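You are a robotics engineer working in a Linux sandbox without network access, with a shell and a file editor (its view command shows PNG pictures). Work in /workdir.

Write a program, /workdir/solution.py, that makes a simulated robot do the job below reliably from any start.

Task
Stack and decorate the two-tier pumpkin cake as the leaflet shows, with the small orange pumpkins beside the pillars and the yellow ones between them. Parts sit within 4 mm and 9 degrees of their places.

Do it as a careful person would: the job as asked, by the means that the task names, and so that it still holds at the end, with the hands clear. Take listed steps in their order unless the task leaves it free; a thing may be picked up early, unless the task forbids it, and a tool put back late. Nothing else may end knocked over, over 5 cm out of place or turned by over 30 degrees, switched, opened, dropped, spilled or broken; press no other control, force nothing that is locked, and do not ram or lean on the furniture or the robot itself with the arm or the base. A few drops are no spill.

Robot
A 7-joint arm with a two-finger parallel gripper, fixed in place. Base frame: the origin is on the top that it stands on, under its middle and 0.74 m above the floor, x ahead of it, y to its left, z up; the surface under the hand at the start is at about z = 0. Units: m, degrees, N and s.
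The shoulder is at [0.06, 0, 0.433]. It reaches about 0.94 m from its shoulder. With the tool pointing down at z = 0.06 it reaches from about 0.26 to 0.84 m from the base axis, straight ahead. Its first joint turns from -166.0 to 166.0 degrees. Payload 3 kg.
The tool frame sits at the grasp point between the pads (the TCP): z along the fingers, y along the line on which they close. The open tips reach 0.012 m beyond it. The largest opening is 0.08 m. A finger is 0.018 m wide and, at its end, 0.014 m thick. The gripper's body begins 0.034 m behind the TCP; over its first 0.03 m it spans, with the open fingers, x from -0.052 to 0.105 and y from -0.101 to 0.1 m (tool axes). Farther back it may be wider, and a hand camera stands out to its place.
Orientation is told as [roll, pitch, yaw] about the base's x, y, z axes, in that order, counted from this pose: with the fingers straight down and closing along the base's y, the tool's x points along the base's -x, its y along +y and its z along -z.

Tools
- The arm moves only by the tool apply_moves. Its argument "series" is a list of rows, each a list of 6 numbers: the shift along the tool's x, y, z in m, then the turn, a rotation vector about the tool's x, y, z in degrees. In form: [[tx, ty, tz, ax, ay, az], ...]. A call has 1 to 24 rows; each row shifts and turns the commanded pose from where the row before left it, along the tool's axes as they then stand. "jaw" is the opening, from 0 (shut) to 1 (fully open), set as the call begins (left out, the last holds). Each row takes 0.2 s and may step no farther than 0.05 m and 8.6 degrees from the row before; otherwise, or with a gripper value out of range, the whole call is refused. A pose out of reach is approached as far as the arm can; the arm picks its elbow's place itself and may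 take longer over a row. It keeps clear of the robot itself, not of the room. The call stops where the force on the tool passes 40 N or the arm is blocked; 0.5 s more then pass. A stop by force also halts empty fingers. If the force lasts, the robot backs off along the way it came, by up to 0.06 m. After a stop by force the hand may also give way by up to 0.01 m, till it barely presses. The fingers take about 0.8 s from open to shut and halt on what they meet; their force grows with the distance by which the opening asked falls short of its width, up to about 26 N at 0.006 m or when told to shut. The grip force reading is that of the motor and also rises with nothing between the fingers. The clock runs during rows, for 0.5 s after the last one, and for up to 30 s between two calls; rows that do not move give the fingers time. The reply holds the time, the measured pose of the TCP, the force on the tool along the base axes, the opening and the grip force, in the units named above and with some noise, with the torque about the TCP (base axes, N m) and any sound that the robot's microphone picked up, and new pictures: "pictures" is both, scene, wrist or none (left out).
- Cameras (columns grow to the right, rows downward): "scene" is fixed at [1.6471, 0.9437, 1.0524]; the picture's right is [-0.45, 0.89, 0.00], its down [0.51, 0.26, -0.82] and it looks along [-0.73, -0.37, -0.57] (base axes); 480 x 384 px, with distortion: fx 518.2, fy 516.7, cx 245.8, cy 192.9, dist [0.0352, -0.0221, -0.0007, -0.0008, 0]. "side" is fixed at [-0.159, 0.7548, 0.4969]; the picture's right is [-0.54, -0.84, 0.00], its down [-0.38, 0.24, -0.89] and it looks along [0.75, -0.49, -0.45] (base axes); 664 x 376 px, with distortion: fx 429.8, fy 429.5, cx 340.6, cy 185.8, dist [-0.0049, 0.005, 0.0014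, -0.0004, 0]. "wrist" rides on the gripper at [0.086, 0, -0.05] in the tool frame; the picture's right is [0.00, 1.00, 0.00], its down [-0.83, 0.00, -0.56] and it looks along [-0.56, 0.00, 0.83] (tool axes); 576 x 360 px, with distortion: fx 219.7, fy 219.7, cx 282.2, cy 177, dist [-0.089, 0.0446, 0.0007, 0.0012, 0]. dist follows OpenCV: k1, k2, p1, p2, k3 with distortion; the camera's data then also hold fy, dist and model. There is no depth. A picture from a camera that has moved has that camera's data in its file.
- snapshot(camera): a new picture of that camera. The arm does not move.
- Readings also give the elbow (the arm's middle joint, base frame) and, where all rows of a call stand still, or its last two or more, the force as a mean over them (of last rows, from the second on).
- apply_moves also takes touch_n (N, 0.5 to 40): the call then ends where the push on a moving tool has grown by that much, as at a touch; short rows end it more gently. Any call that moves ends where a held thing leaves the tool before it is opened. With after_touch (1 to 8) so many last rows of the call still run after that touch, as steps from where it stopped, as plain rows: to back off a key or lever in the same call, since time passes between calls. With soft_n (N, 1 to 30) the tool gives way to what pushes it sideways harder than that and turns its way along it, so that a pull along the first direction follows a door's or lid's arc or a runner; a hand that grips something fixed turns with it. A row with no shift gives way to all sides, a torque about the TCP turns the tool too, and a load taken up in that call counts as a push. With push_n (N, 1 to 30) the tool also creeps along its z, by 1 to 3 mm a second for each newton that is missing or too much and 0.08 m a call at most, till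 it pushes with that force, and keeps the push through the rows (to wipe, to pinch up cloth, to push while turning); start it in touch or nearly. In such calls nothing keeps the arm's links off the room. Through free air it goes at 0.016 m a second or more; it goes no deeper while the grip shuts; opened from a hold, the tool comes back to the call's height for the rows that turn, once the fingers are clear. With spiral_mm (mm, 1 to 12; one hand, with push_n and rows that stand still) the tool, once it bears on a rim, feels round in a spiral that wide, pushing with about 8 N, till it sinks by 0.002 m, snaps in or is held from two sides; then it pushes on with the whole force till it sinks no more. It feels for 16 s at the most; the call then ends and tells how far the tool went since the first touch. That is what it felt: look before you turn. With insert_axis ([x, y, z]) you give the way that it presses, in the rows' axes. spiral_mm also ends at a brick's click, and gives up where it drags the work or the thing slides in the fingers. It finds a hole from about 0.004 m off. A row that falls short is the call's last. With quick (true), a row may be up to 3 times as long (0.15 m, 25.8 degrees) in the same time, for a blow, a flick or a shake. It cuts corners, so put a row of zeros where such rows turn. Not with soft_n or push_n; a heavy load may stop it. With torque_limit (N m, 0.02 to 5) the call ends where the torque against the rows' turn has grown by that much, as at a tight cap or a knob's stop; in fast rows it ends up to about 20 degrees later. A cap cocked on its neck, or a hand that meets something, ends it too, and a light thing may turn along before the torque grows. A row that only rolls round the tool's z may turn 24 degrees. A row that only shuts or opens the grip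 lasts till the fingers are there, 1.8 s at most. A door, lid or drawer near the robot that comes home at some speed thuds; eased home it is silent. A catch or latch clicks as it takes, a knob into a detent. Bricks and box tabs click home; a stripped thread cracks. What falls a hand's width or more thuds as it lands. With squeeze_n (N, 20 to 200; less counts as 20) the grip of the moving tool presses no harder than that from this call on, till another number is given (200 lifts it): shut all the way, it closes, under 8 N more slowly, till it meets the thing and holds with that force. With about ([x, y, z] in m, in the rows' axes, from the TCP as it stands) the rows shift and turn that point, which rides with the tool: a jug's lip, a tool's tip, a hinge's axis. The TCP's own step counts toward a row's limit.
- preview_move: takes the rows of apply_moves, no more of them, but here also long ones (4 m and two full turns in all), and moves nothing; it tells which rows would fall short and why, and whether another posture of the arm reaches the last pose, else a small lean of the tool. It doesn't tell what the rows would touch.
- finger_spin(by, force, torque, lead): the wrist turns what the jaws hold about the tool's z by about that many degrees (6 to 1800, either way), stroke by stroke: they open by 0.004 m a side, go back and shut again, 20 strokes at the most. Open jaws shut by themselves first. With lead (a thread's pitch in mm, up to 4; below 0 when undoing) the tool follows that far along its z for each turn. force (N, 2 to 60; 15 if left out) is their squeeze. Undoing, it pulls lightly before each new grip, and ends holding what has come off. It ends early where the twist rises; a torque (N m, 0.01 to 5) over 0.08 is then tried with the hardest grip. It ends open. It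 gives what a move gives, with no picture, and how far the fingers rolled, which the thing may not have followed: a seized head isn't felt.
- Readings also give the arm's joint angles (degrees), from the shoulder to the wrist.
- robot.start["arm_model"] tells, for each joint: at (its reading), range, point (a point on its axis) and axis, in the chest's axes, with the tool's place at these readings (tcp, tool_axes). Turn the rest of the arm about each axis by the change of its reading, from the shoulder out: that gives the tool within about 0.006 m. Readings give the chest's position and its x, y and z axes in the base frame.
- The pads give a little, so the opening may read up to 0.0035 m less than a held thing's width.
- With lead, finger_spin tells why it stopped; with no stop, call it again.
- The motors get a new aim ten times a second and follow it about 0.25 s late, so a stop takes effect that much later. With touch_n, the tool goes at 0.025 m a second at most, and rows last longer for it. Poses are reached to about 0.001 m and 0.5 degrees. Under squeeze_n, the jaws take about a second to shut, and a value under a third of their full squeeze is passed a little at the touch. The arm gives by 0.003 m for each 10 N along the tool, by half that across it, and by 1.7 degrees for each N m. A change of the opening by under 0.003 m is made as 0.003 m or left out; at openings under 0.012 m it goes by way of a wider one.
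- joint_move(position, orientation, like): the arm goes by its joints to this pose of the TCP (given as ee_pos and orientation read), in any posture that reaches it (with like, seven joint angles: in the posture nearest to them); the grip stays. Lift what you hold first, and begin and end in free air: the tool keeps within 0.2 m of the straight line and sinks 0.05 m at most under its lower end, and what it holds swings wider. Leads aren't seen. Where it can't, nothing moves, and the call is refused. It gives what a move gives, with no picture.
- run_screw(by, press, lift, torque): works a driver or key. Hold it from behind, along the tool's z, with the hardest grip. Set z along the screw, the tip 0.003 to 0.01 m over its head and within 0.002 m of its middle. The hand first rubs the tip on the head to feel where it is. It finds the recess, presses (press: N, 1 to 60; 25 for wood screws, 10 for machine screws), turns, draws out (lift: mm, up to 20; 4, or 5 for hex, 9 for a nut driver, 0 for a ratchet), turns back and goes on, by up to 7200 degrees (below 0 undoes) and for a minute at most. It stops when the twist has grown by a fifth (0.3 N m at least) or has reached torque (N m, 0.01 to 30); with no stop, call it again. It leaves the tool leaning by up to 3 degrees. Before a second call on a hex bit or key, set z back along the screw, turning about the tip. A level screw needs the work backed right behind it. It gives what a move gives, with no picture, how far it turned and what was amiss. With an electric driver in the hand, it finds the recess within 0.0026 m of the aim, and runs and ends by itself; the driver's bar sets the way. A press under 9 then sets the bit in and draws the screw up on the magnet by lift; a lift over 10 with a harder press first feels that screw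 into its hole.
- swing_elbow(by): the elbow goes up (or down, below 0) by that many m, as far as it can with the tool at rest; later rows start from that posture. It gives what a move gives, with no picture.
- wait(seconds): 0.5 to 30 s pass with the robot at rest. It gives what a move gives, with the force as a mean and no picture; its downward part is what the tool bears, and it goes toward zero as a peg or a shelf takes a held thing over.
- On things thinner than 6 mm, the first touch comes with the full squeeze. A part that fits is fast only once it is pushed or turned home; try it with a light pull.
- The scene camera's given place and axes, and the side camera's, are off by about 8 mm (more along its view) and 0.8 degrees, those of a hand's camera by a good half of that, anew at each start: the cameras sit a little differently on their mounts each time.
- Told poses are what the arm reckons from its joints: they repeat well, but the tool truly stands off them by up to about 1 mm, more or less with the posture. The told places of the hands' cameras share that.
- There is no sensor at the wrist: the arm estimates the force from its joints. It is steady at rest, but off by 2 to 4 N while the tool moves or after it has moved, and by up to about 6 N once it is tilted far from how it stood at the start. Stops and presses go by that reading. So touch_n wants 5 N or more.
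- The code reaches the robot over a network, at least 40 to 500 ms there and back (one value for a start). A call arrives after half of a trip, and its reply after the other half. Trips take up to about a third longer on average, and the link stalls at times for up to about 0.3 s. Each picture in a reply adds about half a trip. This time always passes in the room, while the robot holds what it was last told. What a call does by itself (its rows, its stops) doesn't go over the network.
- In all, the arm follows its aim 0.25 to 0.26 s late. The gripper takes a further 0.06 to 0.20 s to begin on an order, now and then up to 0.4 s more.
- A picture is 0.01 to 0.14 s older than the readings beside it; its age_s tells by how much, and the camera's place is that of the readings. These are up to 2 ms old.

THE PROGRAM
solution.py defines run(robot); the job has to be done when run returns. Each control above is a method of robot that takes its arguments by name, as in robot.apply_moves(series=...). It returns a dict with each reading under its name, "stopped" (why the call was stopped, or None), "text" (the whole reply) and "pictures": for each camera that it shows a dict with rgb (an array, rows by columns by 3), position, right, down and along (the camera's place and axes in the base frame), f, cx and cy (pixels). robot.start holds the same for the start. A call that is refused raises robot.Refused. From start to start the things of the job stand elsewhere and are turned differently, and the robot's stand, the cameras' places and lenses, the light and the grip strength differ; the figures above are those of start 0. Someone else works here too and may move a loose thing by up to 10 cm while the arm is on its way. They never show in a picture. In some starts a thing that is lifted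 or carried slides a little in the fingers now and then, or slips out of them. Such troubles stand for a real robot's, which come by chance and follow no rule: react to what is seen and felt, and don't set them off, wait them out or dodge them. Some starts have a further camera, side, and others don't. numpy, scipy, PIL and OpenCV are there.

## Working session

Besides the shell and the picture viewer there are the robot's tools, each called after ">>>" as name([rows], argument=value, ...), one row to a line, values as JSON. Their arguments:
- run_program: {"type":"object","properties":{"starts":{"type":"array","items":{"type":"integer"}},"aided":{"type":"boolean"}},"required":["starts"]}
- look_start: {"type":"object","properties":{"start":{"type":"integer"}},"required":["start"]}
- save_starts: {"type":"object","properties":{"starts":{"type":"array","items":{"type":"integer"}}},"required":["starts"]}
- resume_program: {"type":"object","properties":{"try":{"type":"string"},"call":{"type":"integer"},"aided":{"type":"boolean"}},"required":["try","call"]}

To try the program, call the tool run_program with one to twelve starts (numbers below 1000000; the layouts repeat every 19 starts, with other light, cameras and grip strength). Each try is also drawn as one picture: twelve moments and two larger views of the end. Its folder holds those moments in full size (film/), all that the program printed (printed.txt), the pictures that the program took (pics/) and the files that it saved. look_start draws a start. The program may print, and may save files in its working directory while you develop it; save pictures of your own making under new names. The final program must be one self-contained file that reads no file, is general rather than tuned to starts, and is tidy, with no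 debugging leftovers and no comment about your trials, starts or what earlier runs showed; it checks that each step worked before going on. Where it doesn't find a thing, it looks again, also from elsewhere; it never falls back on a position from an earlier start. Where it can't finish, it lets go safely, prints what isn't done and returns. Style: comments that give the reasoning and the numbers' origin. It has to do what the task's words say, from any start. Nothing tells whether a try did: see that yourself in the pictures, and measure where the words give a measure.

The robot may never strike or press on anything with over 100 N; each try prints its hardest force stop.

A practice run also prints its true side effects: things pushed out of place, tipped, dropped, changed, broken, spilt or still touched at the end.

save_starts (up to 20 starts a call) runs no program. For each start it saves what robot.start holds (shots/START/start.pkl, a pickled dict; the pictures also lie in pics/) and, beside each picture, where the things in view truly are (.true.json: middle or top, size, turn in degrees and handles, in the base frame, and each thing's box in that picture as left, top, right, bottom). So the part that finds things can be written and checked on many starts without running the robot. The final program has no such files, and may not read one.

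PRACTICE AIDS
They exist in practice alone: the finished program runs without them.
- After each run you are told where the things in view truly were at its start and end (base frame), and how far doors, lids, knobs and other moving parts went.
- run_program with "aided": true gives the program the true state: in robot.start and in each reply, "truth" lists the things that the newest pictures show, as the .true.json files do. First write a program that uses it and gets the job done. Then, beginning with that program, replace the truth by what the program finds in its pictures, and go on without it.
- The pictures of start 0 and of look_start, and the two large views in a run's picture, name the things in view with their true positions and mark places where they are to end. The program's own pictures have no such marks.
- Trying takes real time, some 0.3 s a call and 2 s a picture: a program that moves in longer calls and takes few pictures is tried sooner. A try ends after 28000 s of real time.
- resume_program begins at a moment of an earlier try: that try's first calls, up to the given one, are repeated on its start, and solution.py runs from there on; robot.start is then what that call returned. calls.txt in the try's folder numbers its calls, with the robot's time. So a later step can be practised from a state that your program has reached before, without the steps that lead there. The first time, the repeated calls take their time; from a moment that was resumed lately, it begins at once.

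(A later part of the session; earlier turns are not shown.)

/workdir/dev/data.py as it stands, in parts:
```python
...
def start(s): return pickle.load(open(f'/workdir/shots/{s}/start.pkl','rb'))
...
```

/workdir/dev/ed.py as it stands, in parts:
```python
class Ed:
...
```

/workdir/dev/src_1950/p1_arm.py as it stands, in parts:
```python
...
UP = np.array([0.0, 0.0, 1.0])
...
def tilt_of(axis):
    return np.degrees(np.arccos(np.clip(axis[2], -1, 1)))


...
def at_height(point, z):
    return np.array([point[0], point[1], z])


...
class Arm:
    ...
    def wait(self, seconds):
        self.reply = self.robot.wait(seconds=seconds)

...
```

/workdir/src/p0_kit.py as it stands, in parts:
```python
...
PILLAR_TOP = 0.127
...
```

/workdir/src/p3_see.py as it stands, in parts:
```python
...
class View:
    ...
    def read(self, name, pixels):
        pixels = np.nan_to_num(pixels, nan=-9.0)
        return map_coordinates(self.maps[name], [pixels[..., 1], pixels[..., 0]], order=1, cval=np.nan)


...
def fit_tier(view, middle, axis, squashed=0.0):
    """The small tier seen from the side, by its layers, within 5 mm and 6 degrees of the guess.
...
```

>>> resume_program(try="223_start345", call=376, aided=true)

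```text
start 345: the program ran to its end; ended at 691 s after 24 calls; force stops 0; side effects: none; picture: runs/225_start345/film.png
truly, at the start (base frame, m): cake pillar middle [0.659, 0.374, 0.07], turned -175.0 degrees; cake pillar middle [0.724, 0.38, 0.07], turned -175.0 degrees; cake pillar middle [0.789, 0.385, 0.07], turned -175.0 degrees; small sugar pumpkin middle [0.244, 0.382, 0.036], turned -170.0 degrees; small sugar pumpkin middle [0.18, 0.371, 0.036], turned -170.0 degrees; small sugar pumpkin middle [0.191, 0.307, 0.036], turned -170.0 degrees; small sugar pumpkin middle [0.255, 0.318, 0.036], turned -170.0 degrees; small sugar pumpkin middle [0.116, 0.36, 0.036], turned -170.0 degrees; small sugar pumpkin middle [0.127, 0.296, 0.036], turned -170.0 degrees; small cake tier middle [0.736, 0.23, 0.073], turned -175.0 degrees; large sugar pumpkin middle [0.247, 0.22, 0.041], turned -170.0 degrees; cinnamon stick middle [0.164, 0.206, 0.032], turned -170.0 degrees; cake leaflet middle [0.487, -0.025, 0.133], turned -176.0 degrees; large cake tier middle [0.465, 0.255, 0.039], turned -180.0 degrees
truly, at the end (base frame, m): cake pillar middle [0.504, 0.278, 0.07], turned -126.0 degrees; cake pillar middle [0.426, 0.278, 0.07], turned -118.0 degrees; cake pillar middle [0.465, 0.21, 0.07], turned -106.0 degrees; small sugar pumpkin middle [0.535, 0.295, 0.08], turned 135.0 degrees; small sugar pumpkin middle [0.465, 0.336, 0.08], turned -166.0 degrees; small sugar pumpkin middle [0.465, 0.173, 0.08], turned -5.0 degrees; small sugar pumpkin middle [0.395, 0.215, 0.08], turned 161.0 degrees; small sugar pumpkin middle [0.395, 0.296, 0.08], turned -109.0 degrees; small sugar pumpkin middle [0.536, 0.214, 0.08], turned 161.0 degrees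; small cake tier middle [0.819, 0.248, 0.051], turned -149.0 degrees; large sugar pumpkin middle [0.247, 0.22, 0.041], turned -170.0 degrees; cinnamon stick middle [0.164, 0.206, 0.032], turned -170.0 degrees; tier board middle [0.735, 0.266, 0.026], turned -175.0 degrees; large cake tier middle [0.465, 0.255, 0.039], turned 180.0 degrees; cake leaflet middle [0.487, -0.025, 0.133], turned -176.0 degrees
jaw 0.0519 3 647.7 0.0501 2.2 stopped in row 2: the held thing left the tool; the commanded pose is now the measured one [2.7, -1.8, 2.5]
wait 649.6 0.0522 1.5
jaw 0.08 3 651.5 0.0771 0.1 None [1.6, 0.8, 22.2]
jaw 0.0507 3 653.4 0.0447 1.8 stopped in row 2: the held thing left the tool; the commanded pose is now the measured one [3.2, -1.3, 0.4]
wait 655.3 0.051 2.2
jaw 0.08 3 657.1 0.0771 0.1 None [-0.9, -0.4, 21.1]
jaw 0.0495 3 658.5 0.0471 3.3 stopped in row 2: the held thing left the tool; the commanded pose is now the measured one [2.3, 0.1, 0.5]
wait 660.4 0.0489 1.8
jaw 0.08 3 662.4 0.0768 0.1 None [-0.9, -1.2, 23.1]
jaw 0.0483 3 664.0 0.0423 11.0 stopped in row 2: the held thing left the tool; the commanded pose is now the measured one [2.7, -2.0, 0.0]
wait 665.9 0.0489 1.0
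jaw 0.08 3 667.9 0.0768 0.1 None [-1.2, -2.1, 22.6]
jaw 0.0477 3 669.5 0.0462 2.5 stopped in row 2: the held thing left the tool; the commanded pose is now the measured one [3.0, -1.1, 1.9]
wait 671.4 0.0459 2.0
jaw 0.08 3 673.3 0.0771 0.2 None [-0.3, -1.3, 21.9]
jaw 0.0471 3 675.2 0.0471 0.1 None [2.8, -2.3, 0.2]
wait 677.1 0.0471 0.0
jaw 0.08 3 679.0 0.0801 0.2 None [0.4, -3.3, 1.4]
jaw 0.0471 3 681.0 0.0471 0.0 None [1.1, -2.9, 1.1]
wait 682.9 0.0471 0.0
jaw 0.08 3 684.8 0.0801 0.1 None [0.0, -4.5, 3.0]
jaw 0.0466 3 686.7 0.0471 0.1 None [0.7, -4.0, 2.6]
wait 688.6 0.0471 0.0
jaw 0.08 3 690.5 0.0801 0.0 None [0.7, -3.9, 2.7]
```

```bash
cd /workdir; cat > solution.py <<'E'
def run(robot):
    def j(o,rows=3,**k):
        r=robot.apply_moves(series=[[0.0]*6]*rows,jaw=o/0.08,**k); print('jaw',o,rows,r['clock'],r['grip_width'],r['grip_force'],r['stopped'],r['contact_force']); return r
    def w(s=1.0):
        r=robot.wait(seconds=s); print('wait',r['clock'],r['grip_width'],r['grip_force'],r['contact_force'])
    w()
    r=robot.apply_moves(series=[[0,0,-0.0015,0,0,0]]); print(r['ee_pos'],r['contact_force']); w()
    j(0.0471); w()
E
```

```text
(no output)
```

>>> resume_program(try="223_start345", call=376, aided=true)

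```text
start 345: the program ran to its end; ended at 655 s after 5 calls; force stops 0; side effects: cake upper is still touched; picture: runs/226_start345/film.png
truly, at the start (base frame, m): cake pillar middle [0.659, 0.374, 0.07], turned -175.0 degrees; cake pillar middle [0.724, 0.38, 0.07], turned -175.0 degrees; cake pillar middle [0.789, 0.385, 0.07], turned -175.0 degrees; small sugar pumpkin middle [0.244, 0.382, 0.036], turned -170.0 degrees; small sugar pumpkin middle [0.18, 0.371, 0.036], turned -170.0 degrees; small sugar pumpkin middle [0.191, 0.307, 0.036], turned -170.0 degrees; small sugar pumpkin middle [0.255, 0.318, 0.036], turned -170.0 degrees; small sugar pumpkin middle [0.116, 0.36, 0.036], turned -170.0 degrees; small sugar pumpkin middle [0.127, 0.296, 0.036], turned -170.0 degrees; small cake tier middle [0.736, 0.23, 0.073], turned -175.0 degrees; large sugar pumpkin middle [0.247, 0.22, 0.041], turned -170.0 degrees; cinnamon stick middle [0.164, 0.206, 0.032], turned -170.0 degrees; cake leaflet middle [0.487, -0.025, 0.133], turned -176.0 degrees; large cake tier middle [0.465, 0.255, 0.039], turned -180.0 degrees
truly, at the end (base frame, m): cake pillar middle [0.504, 0.278, 0.07], turned -126.0 degrees; cake pillar middle [0.426, 0.278, 0.07], turned -118.0 degrees; cake pillar middle [0.465, 0.21, 0.07], turned -106.0 degrees; small sugar pumpkin middle [0.535, 0.295, 0.08], turned 135.0 degrees; small sugar pumpkin middle [0.465, 0.336, 0.08], turned -166.0 degrees; small sugar pumpkin middle [0.465, 0.173, 0.08], turned -5.0 degrees; small sugar pumpkin middle [0.395, 0.215, 0.08], turned 161.0 degrees; small sugar pumpkin middle [0.395, 0.296, 0.08], turned -109.0 degrees; small sugar pumpkin middle [0.536, 0.214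, 0.08], turned 161.0 degrees; small cake tier middle [0.742, 0.234, 0.077], turned -176.0 degrees; large sugar pumpkin middle [0.247, 0.22, 0.041], turned -170.0 degrees; cinnamon stick middle [0.164, 0.206, 0.032], turned -170.0 degrees; tier board middle [0.733, 0.265, 0.026], turned -175.0 degrees; large cake tier middle [0.465, 0.255, 0.039], turned 180.0 degrees; cake leaflet middle [0.487, -0.025, 0.133], turned -176.0 degrees
wait 648.0 0.0798 0.4 [3.0, -1.7, 1.7]
[0.7123, 0.213, 0.0958] [3.4, -1.4, 0.4]
wait 651.1 0.0798 0.6 [3.3, -1.5, 0.4]
jaw 0.0471 3 652.8 0.0465 2.8 stopped in row 3: the held thing left the tool; the commanded pose is now the measured one [3.2, -1.5, 1.3]
wait 654.7 0.0465 4.2 [3.2, -1.6, 1.3]
```

```bash
cd /workdir; cat > solution.py <<'E'
def run(robot):
    def j(o,rows=3,**k):
        r=robot.apply_moves(series=[[0.0]*6]*rows,jaw=o/0.08,**k); print('jaw',o,rows,r['clock'],r['grip_width'],r['grip_force'],r['stopped'],r['contact_force']); return r
    def w(s=1.0):
        r=robot.wait(seconds=s); print('wait',r['clock'],r['grip_width'],r['grip_force'],r['contact_force'])
    for o in (0.072,0.064,0.060,0.056,0.0471):
        j(o); w()
E
```

```text
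(no output)
```

>>> resume_program(try="223_start345", call=376, aided=true)

```text
start 345: the program ran to its end; ended at 665 s after 10 calls; force stops 0; side effects: cake upper broken; cake upper is still touched; picture: runs/227_start345/film.png
truly, at the start (base frame, m): cake pillar middle [0.659, 0.374, 0.07], turned -175.0 degrees; cake pillar middle [0.724, 0.38, 0.07], turned -175.0 degrees; cake pillar middle [0.789, 0.385, 0.07], turned -175.0 degrees; small sugar pumpkin middle [0.244, 0.382, 0.036], turned -170.0 degrees; small sugar pumpkin middle [0.18, 0.371, 0.036], turned -170.0 degrees; small sugar pumpkin middle [0.191, 0.307, 0.036], turned -170.0 degrees; small sugar pumpkin middle [0.255, 0.318, 0.036], turned -170.0 degrees; small sugar pumpkin middle [0.116, 0.36, 0.036], turned -170.0 degrees; small sugar pumpkin middle [0.127, 0.296, 0.036], turned -170.0 degrees; small cake tier middle [0.736, 0.23, 0.073], turned -175.0 degrees; large sugar pumpkin middle [0.247, 0.22, 0.041], turned -170.0 degrees; cinnamon stick middle [0.164, 0.206, 0.032], turned -170.0 degrees; cake leaflet middle [0.487, -0.025, 0.133], turned -176.0 degrees; large cake tier middle [0.465, 0.255, 0.039], turned -180.0 degrees
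truly, at the end (base frame, m): cake pillar middle [0.504, 0.278, 0.07], turned -126.0 degrees; cake pillar middle [0.426, 0.278, 0.07], turned -118.0 degrees; cake pillar middle [0.465, 0.21, 0.07], turned -106.0 degrees; small sugar pumpkin middle [0.535, 0.295, 0.08], turned 135.0 degrees; small sugar pumpkin middle [0.465, 0.336, 0.08], turned -166.0 degrees; small sugar pumpkin middle [0.465, 0.173, 0.08], turned -5.0 degrees; small sugar pumpkin middle [0.395, 0.215, 0.08], turned 161.0 degrees; small sugar pumpkin middle [0.395, 0.296, 0.08], turned -109.0 degrees; small sugar pumpkin middle [0.536, 0.214, 0.08], turned 161.0 degrees; small cake tier middle [0.743, 0.234, 0.077], turned -176.0 degrees; large sugar pumpkin middle [0.247, 0.22, 0.041], turned -170.0 degrees; cinnamon stick middle [0.164, 0.206, 0.032], turned -170.0 degrees; tier board middle [0.734, 0.265, 0.026], turned -175.0 degrees; large cake tier middle [0.465, 0.255, 0.039], turned 180.0 degrees; cake leaflet middle [0.487, -0.025, 0.133], turned -176.0 degrees
jaw 0.072 3 648.0 0.072 0.4 None [3.0, -1.7, 1.8]
wait 650.0 0.072 0.7 [3.0, -1.6, 1.8]
jaw 0.064 3 651.7 0.0642 0.3 None [2.8, -1.8, 1.8]
wait 653.6 0.0642 0.7 [3.0, -1.8, 1.6]
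jaw 0.06 3 655.4 0.0603 0.7 None [2.9, -1.9, 1.2]
wait 657.3 0.0603 0.3 [3.0, -1.8, 1.2]
jaw 0.056 3 659.0 0.0564 0.5 None [2.8, -1.9, 1.4]
wait 661.0 0.0564 1.2 [2.9, -1.8, 1.3]
jaw 0.0471 3 662.5 0.0411 11.3 stopped in row 2: the held thing left the tool; the commanded pose is now the measured one [3.4, -2.3, 3.2]
wait 664.5 0.0474 1.6 [3.3, -2.1, 3.3]
```

```bash
cd /workdir; cat > solution.py <<'E'
def run(robot):
    def j(o,rows=3,**k):
        r=robot.apply_moves(series=[[0.0]*6]*rows,jaw=o/0.08,**k); print('jaw',o,rows,r['grip_width'],r['grip_force'],(r['stopped'] or '')[:18],r['ee_pos'],r['orientation']); return r
    def w(s=1.0):
        r=robot.wait(seconds=s); print('   wait',r['grip_width'],r['grip_force'],r['contact_force'])
    def m(row,n=2):
        r=robot.apply_moves(series=[[x/n for x in row]]*n); print('move',row,r['stopped'])
    j(0.062)
    j(0.051); w(); j(0.062)
    m([0,0.002,0,0,0,0]); j(0.051); w(); j(0.062)
    m([0,-0.004,0,0,0,0]); j(0.051); w(); j(0.062)
    m([0,0.002,0,2,0,0]); j(0.051); w(); j(0.062)
    m([0,0,0,-4,0,0]); j(0.051); w(); j(0.062)
    m([0,0,0,2,0,0]); j(0.051,1); w(); j(0.062)
    j(0.051,8); w(); j(0.062)
E
```

```text
(no output)
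```

>>> resume_program(try="223_start345", call=376, aided=true)

```text
start 345: the program ran to its end; ended at 692 s after 27 calls; force stops 0; side effects: cake tier board is still touched; picture: runs/228_start345/film.png
truly, at the start (base frame, m): cake pillar middle [0.659, 0.374, 0.07], turned -175.0 degrees; cake pillar middle [0.724, 0.38, 0.07], turned -175.0 degrees; cake pillar middle [0.789, 0.385, 0.07], turned -175.0 degrees; small sugar pumpkin middle [0.244, 0.382, 0.036], turned -170.0 degrees; small sugar pumpkin middle [0.18, 0.371, 0.036], turned -170.0 degrees; small sugar pumpkin middle [0.191, 0.307, 0.036], turned -170.0 degrees; small sugar pumpkin middle [0.255, 0.318, 0.036], turned -170.0 degrees; small sugar pumpkin middle [0.116, 0.36, 0.036], turned -170.0 degrees; small sugar pumpkin middle [0.127, 0.296, 0.036], turned -170.0 degrees; small cake tier middle [0.736, 0.23, 0.073], turned -175.0 degrees; large sugar pumpkin middle [0.247, 0.22, 0.041], turned -170.0 degrees; cinnamon stick middle [0.164, 0.206, 0.032], turned -170.0 degrees; cake leaflet middle [0.487, -0.025, 0.133], turned -176.0 degrees; large cake tier middle [0.465, 0.255, 0.039], turned -180.0 degrees
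truly, at the end (base frame, m): cake pillar middle [0.504, 0.278, 0.07], turned -126.0 degrees; cake pillar middle [0.426, 0.278, 0.07], turned -118.0 degrees; cake pillar middle [0.465, 0.21, 0.07], turned -106.0 degrees; small sugar pumpkin middle [0.535, 0.295, 0.08], turned 135.0 degrees; small sugar pumpkin middle [0.465, 0.336, 0.08], turned -166.0 degrees; small sugar pumpkin middle [0.465, 0.173, 0.08], turned -5.0 degrees; small sugar pumpkin middle [0.395, 0.215, 0.08], turned 161.0 degrees; small sugar pumpkin middle [0.395, 0.296, 0.08], turned -109.0 degrees; small sugar pumpkin middle [0.536, 0.214, 0.08], turned 161.0 degrees; small cake tier middle [0.813, 0.291, 0.048], turned 168.0 degrees; large sugar pumpkin middle [0.247, 0.22, 0.041], turned -170.0 degrees; cinnamon stick middle [0.164, 0.206, 0.032], turned -170.0 degrees; tier board middle [0.734, 0.265, 0.026], turned -175.0 degrees; large cake tier middle [0.465, 0.255, 0.039], turned 180.0 degrees; cake leaflet middle [0.487, -0.025, 0.133], turned -176.0 degrees
jaw 0.062 3 0.0621 0.4  [0.7126, 0.2133, 0.095] [70.4, 0.1, -55.5]
jaw 0.051 3 0.0483 3.4 stopped in row 2:  [0.7129, 0.2134, 0.0955] [70.5, 0.1, -55.5]
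   wait 0.0522 7.1 [3.7, -2.0, 2.4]
jaw 0.062 3 0.0624 0.4  [0.7123, 0.2139, 0.0955] [70.5, 0.2, -55.5]
move [0, 0.002, 0, 0, 0, 0] None
jaw 0.051 3 0.0489 1.7 stopped in row 2:  [0.7136, 0.214, 0.0972] [70.7, 0.2, -55.5]
   wait 0.0504 1.7 [3.1, -1.9, 1.2]
jaw 0.062 3 0.0621 0.2  [0.7138, 0.2142, 0.0982] [70.8, 0.2, -55.5]
move [0, -0.004, 0, 0, 0, 0] None
jaw 0.051 3 0.0492 2.5 stopped in row 2:  [0.7122, 0.2128, 0.0935] [70.9, 0.3, -55.4]
   wait 0.051 6.6 [2.1, -1.8, 4.3]
jaw 0.062 3 0.0621 0.0  [0.7125, 0.2125, 0.0934] [70.9, 0.4, -55.4]
move [0, 0.002, 0, 2, 0, 0] None
jaw 0.051 3 0.0486 2.7 stopped in row 2:  [0.7125, 0.2126, 0.0954] [69.3, 0.3, -55.4]
   wait 0.0516 1.0 [1.4, -1.9, 0.1]
jaw 0.062 3 0.0618 0.2  [0.7126, 0.2126, 0.0951] [69.5, 0.4, -55.4]
move [0, 0, 0, -4, 0, 0] None
jaw 0.051 3 0.0504 1.2 stopped in row 3:  [0.7134, 0.213, 0.096] [73.3, 0.4, -55.5]
   wait 0.0501 0.8 [1.0, -1.0, 0.2]
jaw 0.062 3 0.0615 0.0  [0.7142, 0.2134, 0.0987] [73.4, 0.4, -55.5]
move [0, 0, 0, 2, 0, 0] None
jaw 0.051 1 0.0507 1.0 stopped in row 1:  [0.7136, 0.213, 0.0957] [71.3, 0.2, -55.5]
   wait 0.0507 1.2 [2.7, -1.1, 1.4]
jaw 0.062 3 0.0618 0.1  [0.7135, 0.2129, 0.0957] [71.2, 0.2, -55.5]
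jaw 0.051 8 0.0513 0.1  [0.7137, 0.213, 0.096] [71.3, 0.2, -55.5]
   wait 0.0513 0.0 [2.9, -1.8, 1.9]
jaw 0.062 3 0.0624 0.2  [0.7136, 0.2129, 0.0959] [71.3, 0.2, -55.5]
```

```bash
cd /workdir/dev; python - <<'E'
from ed import Ed
e=Ed('p3_see')
e('''    """A peg on a pillar's rim would hold that side 12 mm up, which tilts the tier by 10 degrees."""
    seat = at_height(cake.middle, PILLAR_TOP)
    fit = fit_tier(view, seat, UP)
    return fit is not None and np.linalg.norm(fit[0] - seat) < 0.004 and fit[1][2] > np.cos(np.radians(3))
''','''    """A peg on a pillar's rim would hold that side 12 mm up, which tilts the tier by 10 degrees.

    A sponge that the grip has left a little lower would look tilted too, so that is allowed for.
    """
    seat = at_height(cake.middle, PILLAR_TOP)
    fits = filter(None, (fit_tier(view, seat, UP, squashed) for squashed in (0.0, 0.05)))
    return any(np.linalg.norm(middle - seat) < 0.004 and tilt_of(axis) < 3 for middle, axis, _ in fits)
''')
E
cd ..; grep -n "def sits_on_pillars" -A10 src/p3_see.py; sh dev/mk.sh; awk 'length>120' solution.py; wc solution.py; python -m pyflakes solution.py 2>&1 | head; grep -n -i "debug\|trial\|start [0-9]\|QUIET\|open(\|pickle\|truth" solution.py | head
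```

```text
616:def sits_on_pillars(view, cake):
617-    """A peg on a pillar's rim would hold that side 12 mm up, which tilts the tier by 10 degrees.
618-
619-    A sponge that the grip has left a little lower would look tilted too, so that is allowed for.
620-    """
621-    seat = at_height(cake.middle, PILLAR_TOP)
622-    fits = filter(None, (fit_tier(view, seat, UP, squashed) for squashed in (0.0, 0.05)))
623-    return any(np.linalg.norm(middle - seat) < 0.004 and tilt_of(axis) < 3 for middle, axis, _ in fits)
624-
625-
626-def board_edges(margin, count):
  2300  15682 120695 solution.py
python3.13: No module named pyflakes
```

```bash
cd /workdir; sed -n 277,416p src/p5_run.py; sed -n 1,252p src/p4_job.py
```

```text
    def find_fallen(self, kind):
        """Looks where it was lost, then twice over the table."""
        spots = [self.table.cake.middle] + [patch.mean(axis=0) for patch in self.table.patches]
        spots, self.lost_at, tried = [self.lost_at] * (self.lost_at is not None) + 2 * spots, None, []
        for middle, yaw, ground in self.fallen_candidates(kind, spots):
            if sum(apart(middle, other) < 0.02 for other in tried) < 2:
                tried.append(middle)
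                with contextlib.suppress(Trouble):      # a candidate out of reach is no reason to stop looking
                    fit, views = self.inspect(kind, middle, yaw, ground)
                    if fit and self.table.has_room(kind, fit.tip + (kind.grip - kind.foot) * fit.axis):
                        return fit, views
        raise Trouble(f'no {kind.name} was found')

    def pick_up(self, place):
        """Takes a part that has fallen. If it can't be set in as it is then held, it is laid down for a better grip."""
        table, kind = self.table, place.kind
        (tip, axis, _), views = self.find_fallen(kind)
        if tilt_of(axis) < 25:
            raise Trouble(f'the {kind.name} stands in a holder')
        # The fingers may have to go down to the table, so the boards count, and nearby their very edges.
        self.lost_at = middle = at_height(tip + (kind.grip - kind.foot) * axis, 0)
        near = grid(middle, 0.06, 0.006) + BOARD_TOP * UP
        blue = sum(view.read('blue', view.pixels(near)) > 0.5 for view in views) > 1    # one view also shows its side
        flat = [table.card()] + [(*p[:2], 0.0045, 0, BOARD_TOP) for p in near[blue]]
        flat += [(*p[:2], 0.02, 0, BOARD_TOP) for p in np.vstack(table.patches) if 0.07 < apart(p, middle) < 0.14]
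        things = table.obstacles(floor=0.0, more=flat)
        ways = list(fallen_ways(kind, tip, axis))       # at need the margin in the hand's model is used up
        way = self.planner.best(ways, things, 0.0) or self.plan(ways, things, f'the fallen {kind.name}', least=-0.003)
        self.arm.jaws(way.note.opening)
        self.travel(way)
        self.take(way, fallen=True)
        self.lost_at, self.origin = None, self.laying_way() or self.origin
        if self.setting_way(place) is None:
            self.put_back()
            raise Trouble(f'the {kind.name} could not be taken the right way round')

    def laying_way(self):
        """To the roomiest spot from which the held part can be taken well, else to any."""
        things = self.table.obstacles(floor=0.0)
        pairs = sorted(laying_ways(self.held, self.table.patches, self.arm.p),
                       key=lambda pair: -min(map(things.gap_along, pair)))
        for ways in pairs + [pair[:1] for pair in pairs]:
            if all(self.planner.best([way], things) for way in ways[::-1]):
                return ways[0]
        return None

    def check_holders(self, kind):
        """A part that slips on the way up may drop straight back into its holder."""
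        table = self.table
        for spot in [p for other, p in table.holders[::-1] if other is kind]:
            if self.lost_at is not None and apart(self.lost_at, spot) > 0.03:
                continue
            way = self.planner.best(pick_ways(kind, spot), table.obstacles(skip=spot), -0.002)
            if way and all(apart(spot, other) > 0.02 for _, other in table.waiting):
                self.arm.jaws(kind.opening)
                self.travel(way)
                if find_in_holder(self.view(), kind, spot):
                    table.waiting.append((kind, spot))
                    self.lost_at = None
                    return

    def sight_held_part(self):
        """Measures the part in the grip, where it may have slid or turned; returns a view of what lies beyond it."""
        arm, picture = self.arm, self.arm.picture()
        self.check_hold()
        view, (kind, tip, axis, *_) = View(picture, self.mount), self.origin.note
        if kind in RODS and abs(axis @ unit(CAMERA)) > 0.8:     # seen end on, it shows neither a slide nor a turn
            return self.past_the_hand(picture)
        fit = fit_held(view, kind, arm.p, arm.R, tip, axis)
        if fit:
            # The lean is measured to 2.5 degrees only, and a pillar that is set by that much binds in its hole.
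            seen = arm.R.T @ fit.axis
            known = max(self.held.axis, axis, key=seen.dot)
            axis = known if known @ seen > np.cos(np.radians(4)) else seen
            self.held = self.held._replace(tip=arm.R.T @ (fit.tip - arm.p), axis=axis)
        return self.past_the_hand(picture)

    def sight_hole(self, view, place):
        """The hole as this picture has it; one that doesn't show is inferred from the nearest marks."""
        table = self.table
        hole = table.hole(place)
        if unit(view.origin - hole)[2] < 0.5:       # at so flat a look, a mm of height counts as two ahead
            return None
        if not place.ring:
            return find_hole(view, hole, HOLES[place.kind], 0.005)
        marks = sight_marks(view, table.cake, table.filled)
        if place in marks or not marks:
            return marks.get(place)
        return hole + np.average([at_height(p - table.hole(other), 0) for other, p in marks.items()], axis=0,
                                 weights=[(apart(p, hole) + 0.02) ** -2 for p in marks.values()])

    def setting_way(self, place):
        table, hole = self.table, self.table.hole(place)
        return self.planner.best(set_ways(self.held, hole, table.top(hole)), table.obstacles(sink=hole[2]))

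    def come_over(self, place):
        """Brings the held part to its hole; returns the hole and the tool's axes.

        Part and hole are measured in one picture, so that the camera's errors are the same for both.
        """
        table, confirmed = self.table, False
        for _ in range(4):
            expected, planned, way = table.hole(place), self.held, self.setting_way(place)
            if way is None:
                raise Trouble('there is no free way to the hole')
            self.travel(way)
            hole = self.sight_hole(self.sight_held_part(), place)
            if self.held.axis is not planned.axis:
                continue        # the hand has to lean otherwise, and needs room for that
            if hole is not None or confirmed:
                return expected if hole is None else hole, upright(self.held, way.note)
            self.locate_cake()
            confirmed = apart(table.hole(place), expected) < 0.003
        raise Trouble('the hole was not found')

    def slide(self):
        return np.linalg.norm(self.held.tip - self.origin.note.tip)

    def enters(self, over, R):
        """Sinks the tip 8 mm, feeling at rest after each step, as the force is unsteady on the move.

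        A tip beside the hole meets up to 4 N for each mm, which shows within three steps and before
        the 7 N that dent; the reading's drift and the friction in the hole build up more slowly.
        After a slide the tip's height is off by up to a fifth of it, so the steps begin that much higher.
        """
        arm, start = self.arm, 0.002 + min(0.005, self.slide() / 5)
        self.go(over + start * UP, R, step=0.004, rest=2)
        forces, sag = [arm.force[2]], arm.p[2] - over[2] - start
        for depth in (*np.arange(0.0009 - start, 0.0035, 0.0009), 0.0045, 0.006, 0.008):
            self.go(over - depth * UP, R, rest=2)
            forces.append(arm.force[2])
            pressing = forces[-1] - forces[-4:][0] > 3.2 or forces[-1] - forces[0] > 4
            if pressing or arm.p[2] - (over[2] - depth) - sag > 0.0015:
                self.go(over + (start + 0.003) * UP, R)
                return False
        return True

    def lower_in(self, place, hole, R):
        """A touch stops the arm 0.25 s late, so the rows are short: a part that binds would dent the cake."""
        table, arm, kind = self.table, self.arm, place.kind


# ------------------------------------------------------------------- ways of doing each thing

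CAMERA = np.array([0.087, 0.0, -0.05])                                      # in the tool's axes
CAMERA_AXES = np.array([[0, 1, 0], [-0.83, 0, -0.56], [-0.56, 0, 0.83]]).T  # right, down, along
GAZE = 23       # from the fingers to the middle of the picture's part above them

# A held part's lower end and its axis, in the tool's axes, and the opening that it was taken with.
Grip = namedtuple('Grip', 'kind tip axis opening by_stem', defaults=(False,))


def part_balls(grip):
    kind = grip.kind
    if kind in RODS:
        stations = [(h, kind.radius) for h in np.linspace(kind.radius, kind.top - kind.foot - kind.radius, 12)]
    else:
        stations = [(0.002, 0.002), (0.01, 0.002), ((kind.holder + kind.top) / 2 - kind.foot, kind.radius)]
    return np.array([[*(grip.tip + h * grip.axis), r] for h, r in stations])


def finger_balls(opening):
    """Each finger with its mount, a little enlarged: what has to be left out of a picture."""
    finger = np.vstack([FINGER, [[x, y, -0.046, 0.003] for x in (-0.009, 0.009) for y in (0.014, 0.03)]])
    finger = finger + [0, opening / 2, 0, 0.0015]
    return [finger, finger * [1, -1, 1, 1]]


def sight_balls(target, camera=CAMERA, first=0.02):
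    """Points on the line from `target` to the camera, which must not be hidden."""
    way = camera - target
    lengths = np.arange(first, np.linalg.norm(way), 0.01)
    return np.c_[target + lengths[:, None] * unit(way), np.zeros(len(lengths))]


def way_out(R):
    """Straight up; backward along the fingers where they lie nearly level under something."""
    return UP if R[2, 2] < -0.8 else -R[:, 2]


class Table:
    """Where the things are, as last seen."""

    def __init__(self):
        self.cake = self.leaflet = None
        self.board = None       # the tier board: its pedestal, and the azimuth of the pillars' end
        self.tier = None        # the small tier's middle while it stands on the pedestal
        self.patches = []       # the two blue boards, as points
        self.waiting = []       # (kind, place) of the parts in their holders
        self.holders = []       # (kind, place) of the emptied holders
        self.filled = set()     # the PLACES that are done
        self.stacked = []       # (radius, top) of the small tier and of what stands on it

    def hole(self, place):
        if place.ring:
            return self.cake.hole(place)
        return at_height(self.cake.middle, self.stacked[(LARGE, STICK).index(place.kind)][1])

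    def drums(self):
        """The cake so far."""
        drums = [(*self.cake.middle[:2], CAKE_RADIUS, 0, CAKE_TOP)]
        drums += [(*self.hole(p)[:2], p.kind.radius, 0, seated_top(p.kind, CAKE_TOP)) for p in self.filled if p.ring]
        if self.stacked:
            drums.append((*self.cake.middle[:2], PLATE_RADIUS, 0, PILLAR_TOP + PLATE_THICKNESS))
        return drums + [(*self.cake.middle[:2], radius, 0, top) for radius, top in self.stacked]

    def card(self):
        return (*self.cake.middle[:2], GOLD_RADIUS, 0, GOLD_TOP)

    def top(self, hole):
        """What that hole is in."""
        return Obstacles([drum for drum in self.drums() if drum[4] == hole[2]])

    def has_room(self, kind, middle):
        """Whether such a part can lie there, and not half in the table, the gold card or a known thing."""
        return self.obstacles(floor=0.0, more=[self.card()]).gap(np.array([[*middle, kind.radius / 2]])) > 0

    def obstacles(self, skip=None, sink=None, floor=BOARD_TOP, more=()):
        """`skip`: a spot whose things are left out. `sink`: the height of a top that a part goes into."""
        drums = [*more] + [(*p[:2], kind.radius, 0, kind.top) for kind, p in self.waiting]
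        drums += [(*p[:2], 0.012 if kind is PILLAR else 0.009, 0, kind.holder) for kind, p in self.holders]
        if self.board:
            drums.append((*self.board.middle[:2], PEDESTAL_RADIUS, 0, PEDESTAL_TOP))
        if self.tier is not None:
            drums += [(*self.tier[:2], PLATE_RADIUS, 0, PEDESTAL_TOP + PLATE_THICKNESS),
                      (*self.tier[:2], TIER_RADIUS, 0, PEDESTAL_TOP + TIER_HEIGHT)]
        drums = [d for d in drums if skip is None or apart(d, skip) > 0.02]
        if self.cake:
            drums += [(*d[:4], d[4] - 0.03 * (d[4] == sink)) for d in self.drums()]
        if not self.leaflet:
            return Obstacles(drums, floor=LEAFLET_TOP)
        foot, level = self.leaflet.middle, turned('z', self.leaflet.yaw)
        axes, half = level @ turned('y', LEAFLET_LEAN), np.array([0.03, *LEAFLET_SIZE / 2])
        room = [(foot + level @ [behind + 1, 0, z + 1], level, np.ones(3)) for behind, z in (SHELF, WALL)]
        return Obstacles(drums, [(foot + axes @ (half * [1, 0, 1]), axes, half)], floor, room)


def view_ways(points, distance, slants, balls, earlier=(), toward=None):
    """Poses that show the points above the fingers, looking at one of the `slants` from straight down.

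    Those from nearer or farther away are for where the hand has no room.
    """
    for (rank, slant), yaw, farther in itertools.product(enumerate(slants), range(0, 360, 15), (0, 0.3, -0.3, 0.6)):
        R = leaning(yaw, slant - GAZE)
        camera = points.mean(axis=0) - distance * (1 + farther) * leaning(yaw, slant)[:, 2]
        right, down, ahead = ((points - camera) @ R @ CAMERA_AXES).T
        outside = (np.abs(right) > 1.15 * ahead) | (down < -0.75 * ahead) | (down > 0.27 * ahead)
        again = sum(np.linalg.norm(camera - c) < 0.3 * distance for c in earlier)
        astray = 0.0 if toward is None else abs(wrap(yaw - toward)) / 60
        cost = 3 * outside.mean() + 0.1 * rank + again + astray + 12 * abs(farther)
        yield Way(cost, [(camera - R @ CAMERA, R)], [balls])


def taking(grip, grasp, R, rise, cost, sight=(), leave=0.05):
    """Look from 6 cm back, slide in along the fingers, lift by `rise`, and go on by `leave`."""
    spread, holding = hand_balls(grip.opening), np.vstack([hand_balls(2 * grip.kind.radius), part_balls(grip)])
    lifted = grasp + rise * UP
    poses = [grasp - 0.06 * R[:, 2], grasp - 0.025 * R[:, 2], grasp, lifted, lifted + leave * way_out(R)]
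    arriving = np.vstack([spread, spread - [0, 0, 0.012, 0]])       # else a holder fits between two poses
    return Way(cost, [(p, R) for p in poses], [np.vstack([spread, *sight]), spread, arriving, holding, holding], grip)


def pick_ways(kind, spot, axis=UP):
    """Out of its holder, in which it stands along `axis`."""
    foot, tilt = at_height(spot, kind.foot), Rotation.align_vectors([axis], [UP])[0].as_matrix()
    for (rank, lean), yaw in itertools.product(enumerate(kind.leans), range(0, 360, 15 if kind is not STICK else 6)):
        R = tilt @ leaning(yaw, lean)
        grasp = foot + (kind.grip - kind.foot) * axis - kind.short * R[:, 2]
        grip = Grip(kind, R.T @ (foot - grasp), R.T @ axis, kind.opening)
        sight = sight_balls(R.T @ (foot + (kind.top - kind.foot) * axis - grasp) + [0, 0, 0.06])
        leave = 0.05 if kind in RODS else 0.016     # a pumpkin is kept low, in case it slips
        yield taking(grip, grasp, R, kind.holder - kind.foot + 0.002, 0.1 * rank, sight, leave)


def lean_of(axis):
    """The hand's lean at which a part with that axis (tool axes) stands upright."""
    return np.degrees(np.arctan2(-axis[0], -axis[2]))


LAYING_LEANS = (-45, 25)    # beyond these the camera, or the box opposite it, meets the ground before the fingers


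def awkwardness(grip):
    """The cost of holding a fallen part that way.

    At the cake the hand can lean by 60 degrees and list by 10. Held otherwise, a pumpkin has to be
    laid down again: best on its pick, from where it can be taken well, else as nearly so as it goes.
    """
    lean = lean_of(grip.axis)
    if grip.kind in RODS or abs(lean) < 61 and abs(grip.axis[1]) < 0.18:
        return abs(lean + 15) / 30 + 4 * (abs(lean) > 85)        # a level hand seldom finds room at the cake
    tilt = tilt_of(leaning(0, np.clip(lean, *LAYING_LEANS)) @ grip.axis)
    return 5 + np.interp(tilt, (ON_PICK, ON_FLANK, 180), (0, 3, 9)) + 3 * grip.axis[1] ** 2


def fallen_holds(kind, tip, axis):
    """(point to take it at, its tip and axis once it is held, the hand's azimuth, the width to span, cost).

    At best the jaws close across its axis. Where there is no room for that, a pumpkin is taken
    askew, and a rod nearer to its middle, where the closing pads (18 mm wide) also turn it into line.
    """
    length, reach = kind.top - kind.foot, kind.grip - kind.foot
    if kind not in RODS:
        for skew in range(-80, 81, 10):
            yield tip + reach * axis, tip, axis, azimuth_of(axis) + skew, 2 * kind.radius, abs(skew) / 40
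        return
    for (tip, axis), lower, skew in itertools.product(
            [(tip, axis), (tip + length * axis, -axis)], length * np.array([0, 0.18, 0.36]), range(-45, 46, 15)):
        point, aligned = tip + (reach - lower) * axis, turned('z', skew) @ axis
        width = 2 * kind.radius / np.cos(np.radians(skew)) + 0.018 * np.tan(np.radians(abs(skew)))
        cost = lower / 0.01 + abs(skew) / 5
        yield point, point - (reach - lower) * aligned, aligned, azimuth_of(aligned), width, cost


def fallen_ways(kind, tip, axis):
    """The tips pass its middle by 2 mm at least. In line with a rod, the lower corners of leaning tips will do."""
    for (point, held_tip, held_axis, yaw, width, cost), turn, lean, spare in itertools.product(
            fallen_holds(kind, tip, axis), (0, 180), range(-42, 43, 6), (0.016, 0.01, 0.006)):
        R, in_line = leaning(yaw + turn, lean), kind in RODS and abs(held_axis @ axis) > 0.99
        shortest = 0.01 + 0.009 * abs(np.tan(np.radians(lean))) * in_line
        for short in [*np.arange(0, shortest - 0.0005, 0.003), shortest]:
            grasp = point - short * R[:, 2]
            grip = Grip(kind, R.T @ (held_tip - grasp), R.T @ held_axis, width + spare)
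            if (part_balls(grip) @ [0, 0, 1, -1]).min() > -0.033:       # clear of the gripper's body
                yield taking(grip, grasp, R, 0.02, cost + awkwardness(grip) + short / 0.004 - spare / 0.006)


def laying_ways(grip, patches, found_at):
    """Pairs of ways: to lay the held part elsewhere on a board, and to take it from its top end again."""
    kind, spots = grip.kind, np.vstack(patches)
    inside = [p for p in spots if (np.linalg.norm(spots - p, axis=1) < 0.05).sum() > 14 and apart(p, found_at) > 0.04]
    part, hand = part_balls(grip), hand_balls(grip.opening)

    def depth(balls, lean):
        return (balls[:, 3] - balls[:, :3] @ leaning(0, lean)[2]).max()

    def upset(lean, resting):
        """Degrees off a resting tilt, and mm that it drops as the hand meets the board first."""
        drop = max(0.0, depth(hand, lean) - depth(part, lean))
        off = abs(tilt_of(leaning(0, lean) @ grip.axis) - resting)
        return max(off, 3 * off - 30) + 2000 * drop + abs(lean) / 5 + resting      # the more upright, the better

    choices = itertools.product(range(*LAYING_LEANS), (ON_FLANK,) if kind in RODS else (ON_PICK, ON_FLANK, ON_STEM))
    lean, resting = min(choices, key=lambda choice: upset(*choice))
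    for spot, yaw in itertools.product(inside, range(0, 360, 20)):
        R = leaning(yaw, lean)
        grasp = at_height(spot, BOARD_TOP + 0.002 + max(depth(part, lean), depth(hand, lean)))
        lying = at_height(grasp + R @ (grip.tip + (kind.grip - kind.foot) * grip.axis), BOARD_TOP + kind.radius + 0.006)
        again = leaning(azimuth_of(R @ grip.axis), -18 if kind in RODS or resting == ON_PICK else -36)
        yield (taking(grip, grasp, R, 0.01, 0.0),
               Way(0.0, [(lying - back * again[:, 2], again) for back in (0.06, 0)], [hand] * 2))


def upright(grip, yaw):
    """The tool's axes with which the held part stands upright."""
    R = leaning(yaw, lean_of(grip.axis))
    return Rotation.align_vectors([UP], [R @ grip.axis])[0].as_matrix() @ R


# A hole catches a tip from 2 mm off; a ring of tries that far apart covers 4 mm.
NEAR_MISSES = np.array([np.zeros(3)] + [0.0025 * heading(angle) for angle in (0, 180, 60, 240, 120, 300)])


def sinking(grip, over, R, top):
    """How deep the part is pushed in from the pose `over`. The fit is loose, so it settles the rest by itself.

    The hand stays 2.5 mm off the drum `top`, and the part 3.5 mm off the bottom of its hole.
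    """
    return min(grip.kind.sunk - 0.0035, top.gap(posed(hand_balls(grip.kind.opening), over, R)) - 0.0025)


def set_ways(grip, hole, top):
    """Look from a little way out, come over the hole, sink the part by half at least, open."""
    kind = grip.kind
    holding, spread = np.vstack([hand_balls(2 * kind.radius), part_balls(grip)]), hand_balls(kind.opening - 0.004)
    for yaw in range(0, 360, 10):
        R = upright(grip, yaw)
        over = hole - R @ grip.tip
        depth = sinking(grip, over, R, top)
        look = over + 0.008 * UP + (0.03 * UP if kind is PILLAR else -0.05 * R[:, 2])   # the part mustn't hide the hole
        poses = [look, over + 0.008 * UP, over - depth * UP]
        balls = [np.vstack([holding, sight_balls(R.T @ (hole - look))]), holding, spread]
        if depth > kind.sunk / 2:
            yield Way(1 - depth / kind.sunk, [(p, R) for p in poses], balls, yaw)


# The small tier is wider than the jaws open and its plate is too thin to carry it in a pinch, so it
# is taken as a sandwich: one finger under the plate, the other on the icing. The hand is 0.2 m tall
# this way round and can only get under the plate pitched by 29 degrees; the lower finger then tips
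# the tier on its pedestal. Each stage is (distance of the lower pad's heel from the pedestal's axis,
# its height, the hand's pitch). The tip stops 3 mm short of the pedestal, and the last stage is such
# that the tier lies parallel to the fingers when the upper pad arrives, else that pad levers it out.
```

```bash
cd /workdir; python - <<'E'
import ast,tokenize,io,re
src=open('/workdir/src/p2_plan.py').read()+open('/workdir/src/p3_see.py').read()
# comments and docstrings only
out=[]
for t in tokenize.generate_tokens(io.StringIO(src).readline):
    if t.type==tokenize.COMMENT: out.append((t.start[0],t.string))
    elif t.type==tokenize.STRING and t.string.startswith('"""'): out.append((t.start[0],t.string))
for n,s in out: print(n,re.sub(r'\s+',' ',s))
# unused names
full=open('/workdir/solution.py').read(); tree=ast.parse(full)
defs=set()
for node in ast.walk(tree):
    if isinstance(node,(ast.FunctionDef,ast.ClassDef)): defs.add(node.name)
for node in tree.body:
    if isinstance(node,ast.Assign):
        for t in node.targets:
            for x in ast.walk(t):
                if isinstance(x,ast.Name): defs.add(x.id)
    if isinstance(node,(ast.Import,ast.ImportFrom)):
        for a in node.names: defs.add(a.asname or a.name)
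print('UNUSED',[d for d in defs if len(re.findall(r'\b'+d+r'\b',full))<2])
E
```

```text
2 # ---------------------------------------------------------------------------- keeping clear
5 """Balls (x, y, z, radius) over the faces of a box."""
12 # The hand in the tool's axes, from the robot's data and its pictures.
14 # body, front
15 # body, back
16 # box opposite the camera
17 # camera's bracket
18 # camera
19 # flange and wrist
20 # the wrist's bump
21 # cable
26 # The black plate that carries the robot overhangs the table; its post stands at the back left.
29 # the robot itself, up to its shoulder
43 """The wrist joints, the plate along the forearm's side, the forearm and the elbow."""
65 """Upright drums (x, y, radius, bottom, top) and boxes (middle, axes, half sizes) over a floor. The boxes of the `room` are kept apart, as the arm may start right beside them. """
75 """The many flat drums that make up a board are only tried against the balls near the ground."""
84 """The least gap at the way's poses; it is not followed further once under `least`."""
93 # One way of doing something: the tool's poses on it and the balls that ride with the tool at each.
98 """Chooses among ways by their room to spare, and finds joint paths between them."""
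100 # more room than this is no better: places are known to a few mm
101 # the shoulder leans farther back than this only where nothing else will do
107 """The room behind the robot is unseen, so the elbow stays over the base or ahead of it."""
122 """The cheapest way in reach, with its first posture; None if there is none."""
149 """To the things and to the room."""
155 """Joints move evenly; `spare` room is asked for, or nearly as much as the ends have. The room's boxes are generous, so a leg that has to be tight may come 2 cm closer to them. """
169 """Stops on the way to a pose, or None: direct if free, else over ever higher points above both ends. Where the elbow has no headroom for those, it only rises a little from the lower end. Last of all it also goes by a pose high over the table, where the wrist has room to turn. """
197 """Stops on the straight line, no higher than the things under it ask for, or None. It is meant for pumpkins: one that slips from high up bounces and rolls off the table. """
207 # Each stop is high enough for both of its legs, and the way has a single hump.
225 """A joint move that the robot refuses as too wide is made in halves."""
235 """In joint moves of 5 cm, which stay near 0.1 m/s: a part that slips from a fast hand flies off the table. Rows would be as slow, but let the elbow drift off the path that was checked. """
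247 """Goes to the way's first pose; returns why it was stopped, or None."""
256 # ------------------------------------------------------------------------------------ seeing
267 # a value this high may truly be higher
268 # the boards' red and green, as shares of their blue
272 """Red and green without a strong colour cast, and red also where the picture is overexposed. The blue boards serve as a colour card, good to 5 % as they shine a little, and as a light meter: the wood's red is 1.7 times their green. Beyond 370, white would seem as warm as wood. """
289 """A picture as maps of colour and shade, blank where `hidden` (groups of balls) is in the way. Colours are judged by warmth, (R - B) / (R + B), which doesn't change with the light's strength: blue boards -0.3, white 0.05, icing 0.15, wood 0.3, sponge 0.5, sugar pumpkins 0.65. """
310 # orange would pass for yellow there
316 # orange 0.5, yellow 0.8
317 # a hole is at least 0.5 darker in the log
318 # Linear in the picture's values, so that a blurred edge stays in its place.
323 """`mount`: how far the camera sits off its told place and axes (rad), in its own axes."""
328 """Column and row; NaN behind the camera and far outside the lens's field."""
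344 """Pictures laid next to each other, so that one model is fitted to them all."""
351 """Of one group of points for each picture."""
356 # A pattern is a list of terms: the map is to be higher by `enough` on the inner points than on the
357 # outer ones. A point is (x, y, z) from the thing's foot, and then, for the outlines of round things,
358 # an offset (level, upward) across the line of sight.
363 """Points on a circle that faces the camera."""
368 """Points on an upright line, or to both sides of it."""
373 """How well the pattern fits at each pose (x, y, yaw), from 0 to 1: the product of its terms."""
402 """The best poses that lie `spacing` apart, each refined; a list of (place, yaw, score)."""
418 """Quarter-pixel steps across each edge, and how steeply the map falls there. With no map named, any change of colour counts. """
429 """Moves a model till its edges lie where the map falls most steeply outward. outline(x) gives pixels and outward normals for the offsets x, whose likely sizes are `spreads`. Returns x and the share of the edge points that found their edge, or (None, 0). """
446 # 0.6 a quarter pixel is twice the grain
460 """Outward normals, given a second pixel on each edge and one outside it."""
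469 """The outline of a convex body, which may be off by `spread` along each of the vectors `moves`. Returns the shift, or None if the picture doesn't show that outline there in about its size. """
488 """A dark round hole near `middle`, at that height."""
500 # ------------------------------------------------------------------------- finding the things
503 """The height of a pumpkin's middle in its holder, and half its height without the stem."""
509 """What gives a part's outline, as it stands in its holder, and the map that shows it."""
523 # unlike the stick beside the black plate
534 """On any ground; `z` is the height of its middle. Judged by quarters, it must stand out all round."""
540 """Tells the small ones apart by their colour; other kinds stay as they are."""
548 """Parts of that shape in their holders; a list of (kind, place)."""
559 """The place and the axis of the part in that holder, or None. A pillar that has dropped back into its holder may come to rest on the rim, leaning by 10 degrees. """
581 """The part's convex pieces as (radius, height over its lower end) of circles, measured in pictures. The body comes first, then the mouth, end face, hole or stem, then a pumpkin's pick. """
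598 """Points on the visible outlines of the pieces, and their normals in the picture."""
607 # long straight sides, a point in 10 pixels
626 """Those of the guesses (lower end, axis) whose outlines lie on the most edges."""
641 """A part in any pose and before any ground, by its outlines; `share` is 0 if they aren't there. The guess (lower end, axis) may be off by two pixels, and by `spreads`: across, toward `side`, along its axis, and turned (rad) about the first two at `pivot` over its lower end. """
662 """The step at which the colour first changes sharply, by the share `least` from one row of points to the next."""
670 """A held pillar's tip and axis (tool axes), given those with which it was taken. Its shaft is smooth, so the first edges across it are its ends: the top tells the slide, the tip the pitch. The limits are a third over what the shading alone comes to. The tip can be too faint against the icing, so an edge beyond it, or any in a glare, is only believed after a slide. """
689 """A part in the hand at (p, R), which took it with that tip and axis (tool axes); None if it isn't made out. Only a pillar is long enough to pitch by much. A slide along the line of sight hardly shows, so it has to earn its place: by a tenth more of the outline for each 15 mm. """
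698 # Before overexposed icing its lower end fades away, and the rest of its outline misleads.
710 """Lying along x. Nothing here is as rich in blue as a pillar, or as poor in it as the stick."""
721 """Where such a part seems to lie on that height: a list of (middle, yaw)."""
733 """The pose of a fallen part from what `find_lying` gave in views from several sides; None if it isn't one."""
743 # the outlines of the first fit are nearer to the true ones
751 """The poses that have a blue board around them."""
756 # the gold board shows on the near side
757 # an edge in each quarter, unlike a corner of the leaflet
765 """The dark round marks of the large tier: (place, height, radius) of empty holes and pillar mouths."""
771 """Where the picture shows those marks: {place: point}."""
778 """The cake's pose that suits the marks best; one that is over a mm off counts less."""
788 """The large tier: roughly by its outline, then by its marks and the pumpkins on it."""
805 """The small tier on its pedestal, seen from above: roughly by its plate, then by its hole."""
813 """The camera's mount and the cake's pose that explain the marks in all views, and the misfit. `cakes`: the cake as each view shows it. The mount is told to about 5 mm and 0.5 degrees, each pose is off by about 0.4 mm on its own, and a mark is found to 0.15 pixels. """
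837 """The small tier seen from the side, by its layers, within 5 mm and 6 degrees of the guess. Returns the middle of its underside, its axis and the share of its height lost in a grip, or None. """
845 # (angle from the front, height, 1 or -1 where the edge faces up or down and 0 on the silhouette)
870 """A peg on a pillar's rim would hold that side 12 mm up, which tilts the tier by 10 degrees. A sponge that the grip has left a little lower would look tilted too, so that is allowed for. """
880 """Points `margin` outside the tier board's edges, from its pedestal, and their outward normals."""
889 """The pedestal's place, and the azimuth from there toward the pillars' end of the board."""
894 # where the board's side shows, the blue ends on the table
909 """Points on the leaflet's face, from the middle of its lower edge; it leans back along x."""
915 """The middle of the leaflet's lower edge and its yaw. It is white on wood and faces the cake."""
919 # unlike the robot's black plate
933 """The two boards that flank the cake, each as the points of the table that it covers."""
944 """Whether the picture shows the part where it is when fully sunk into that hole."""
UNUSED []
```

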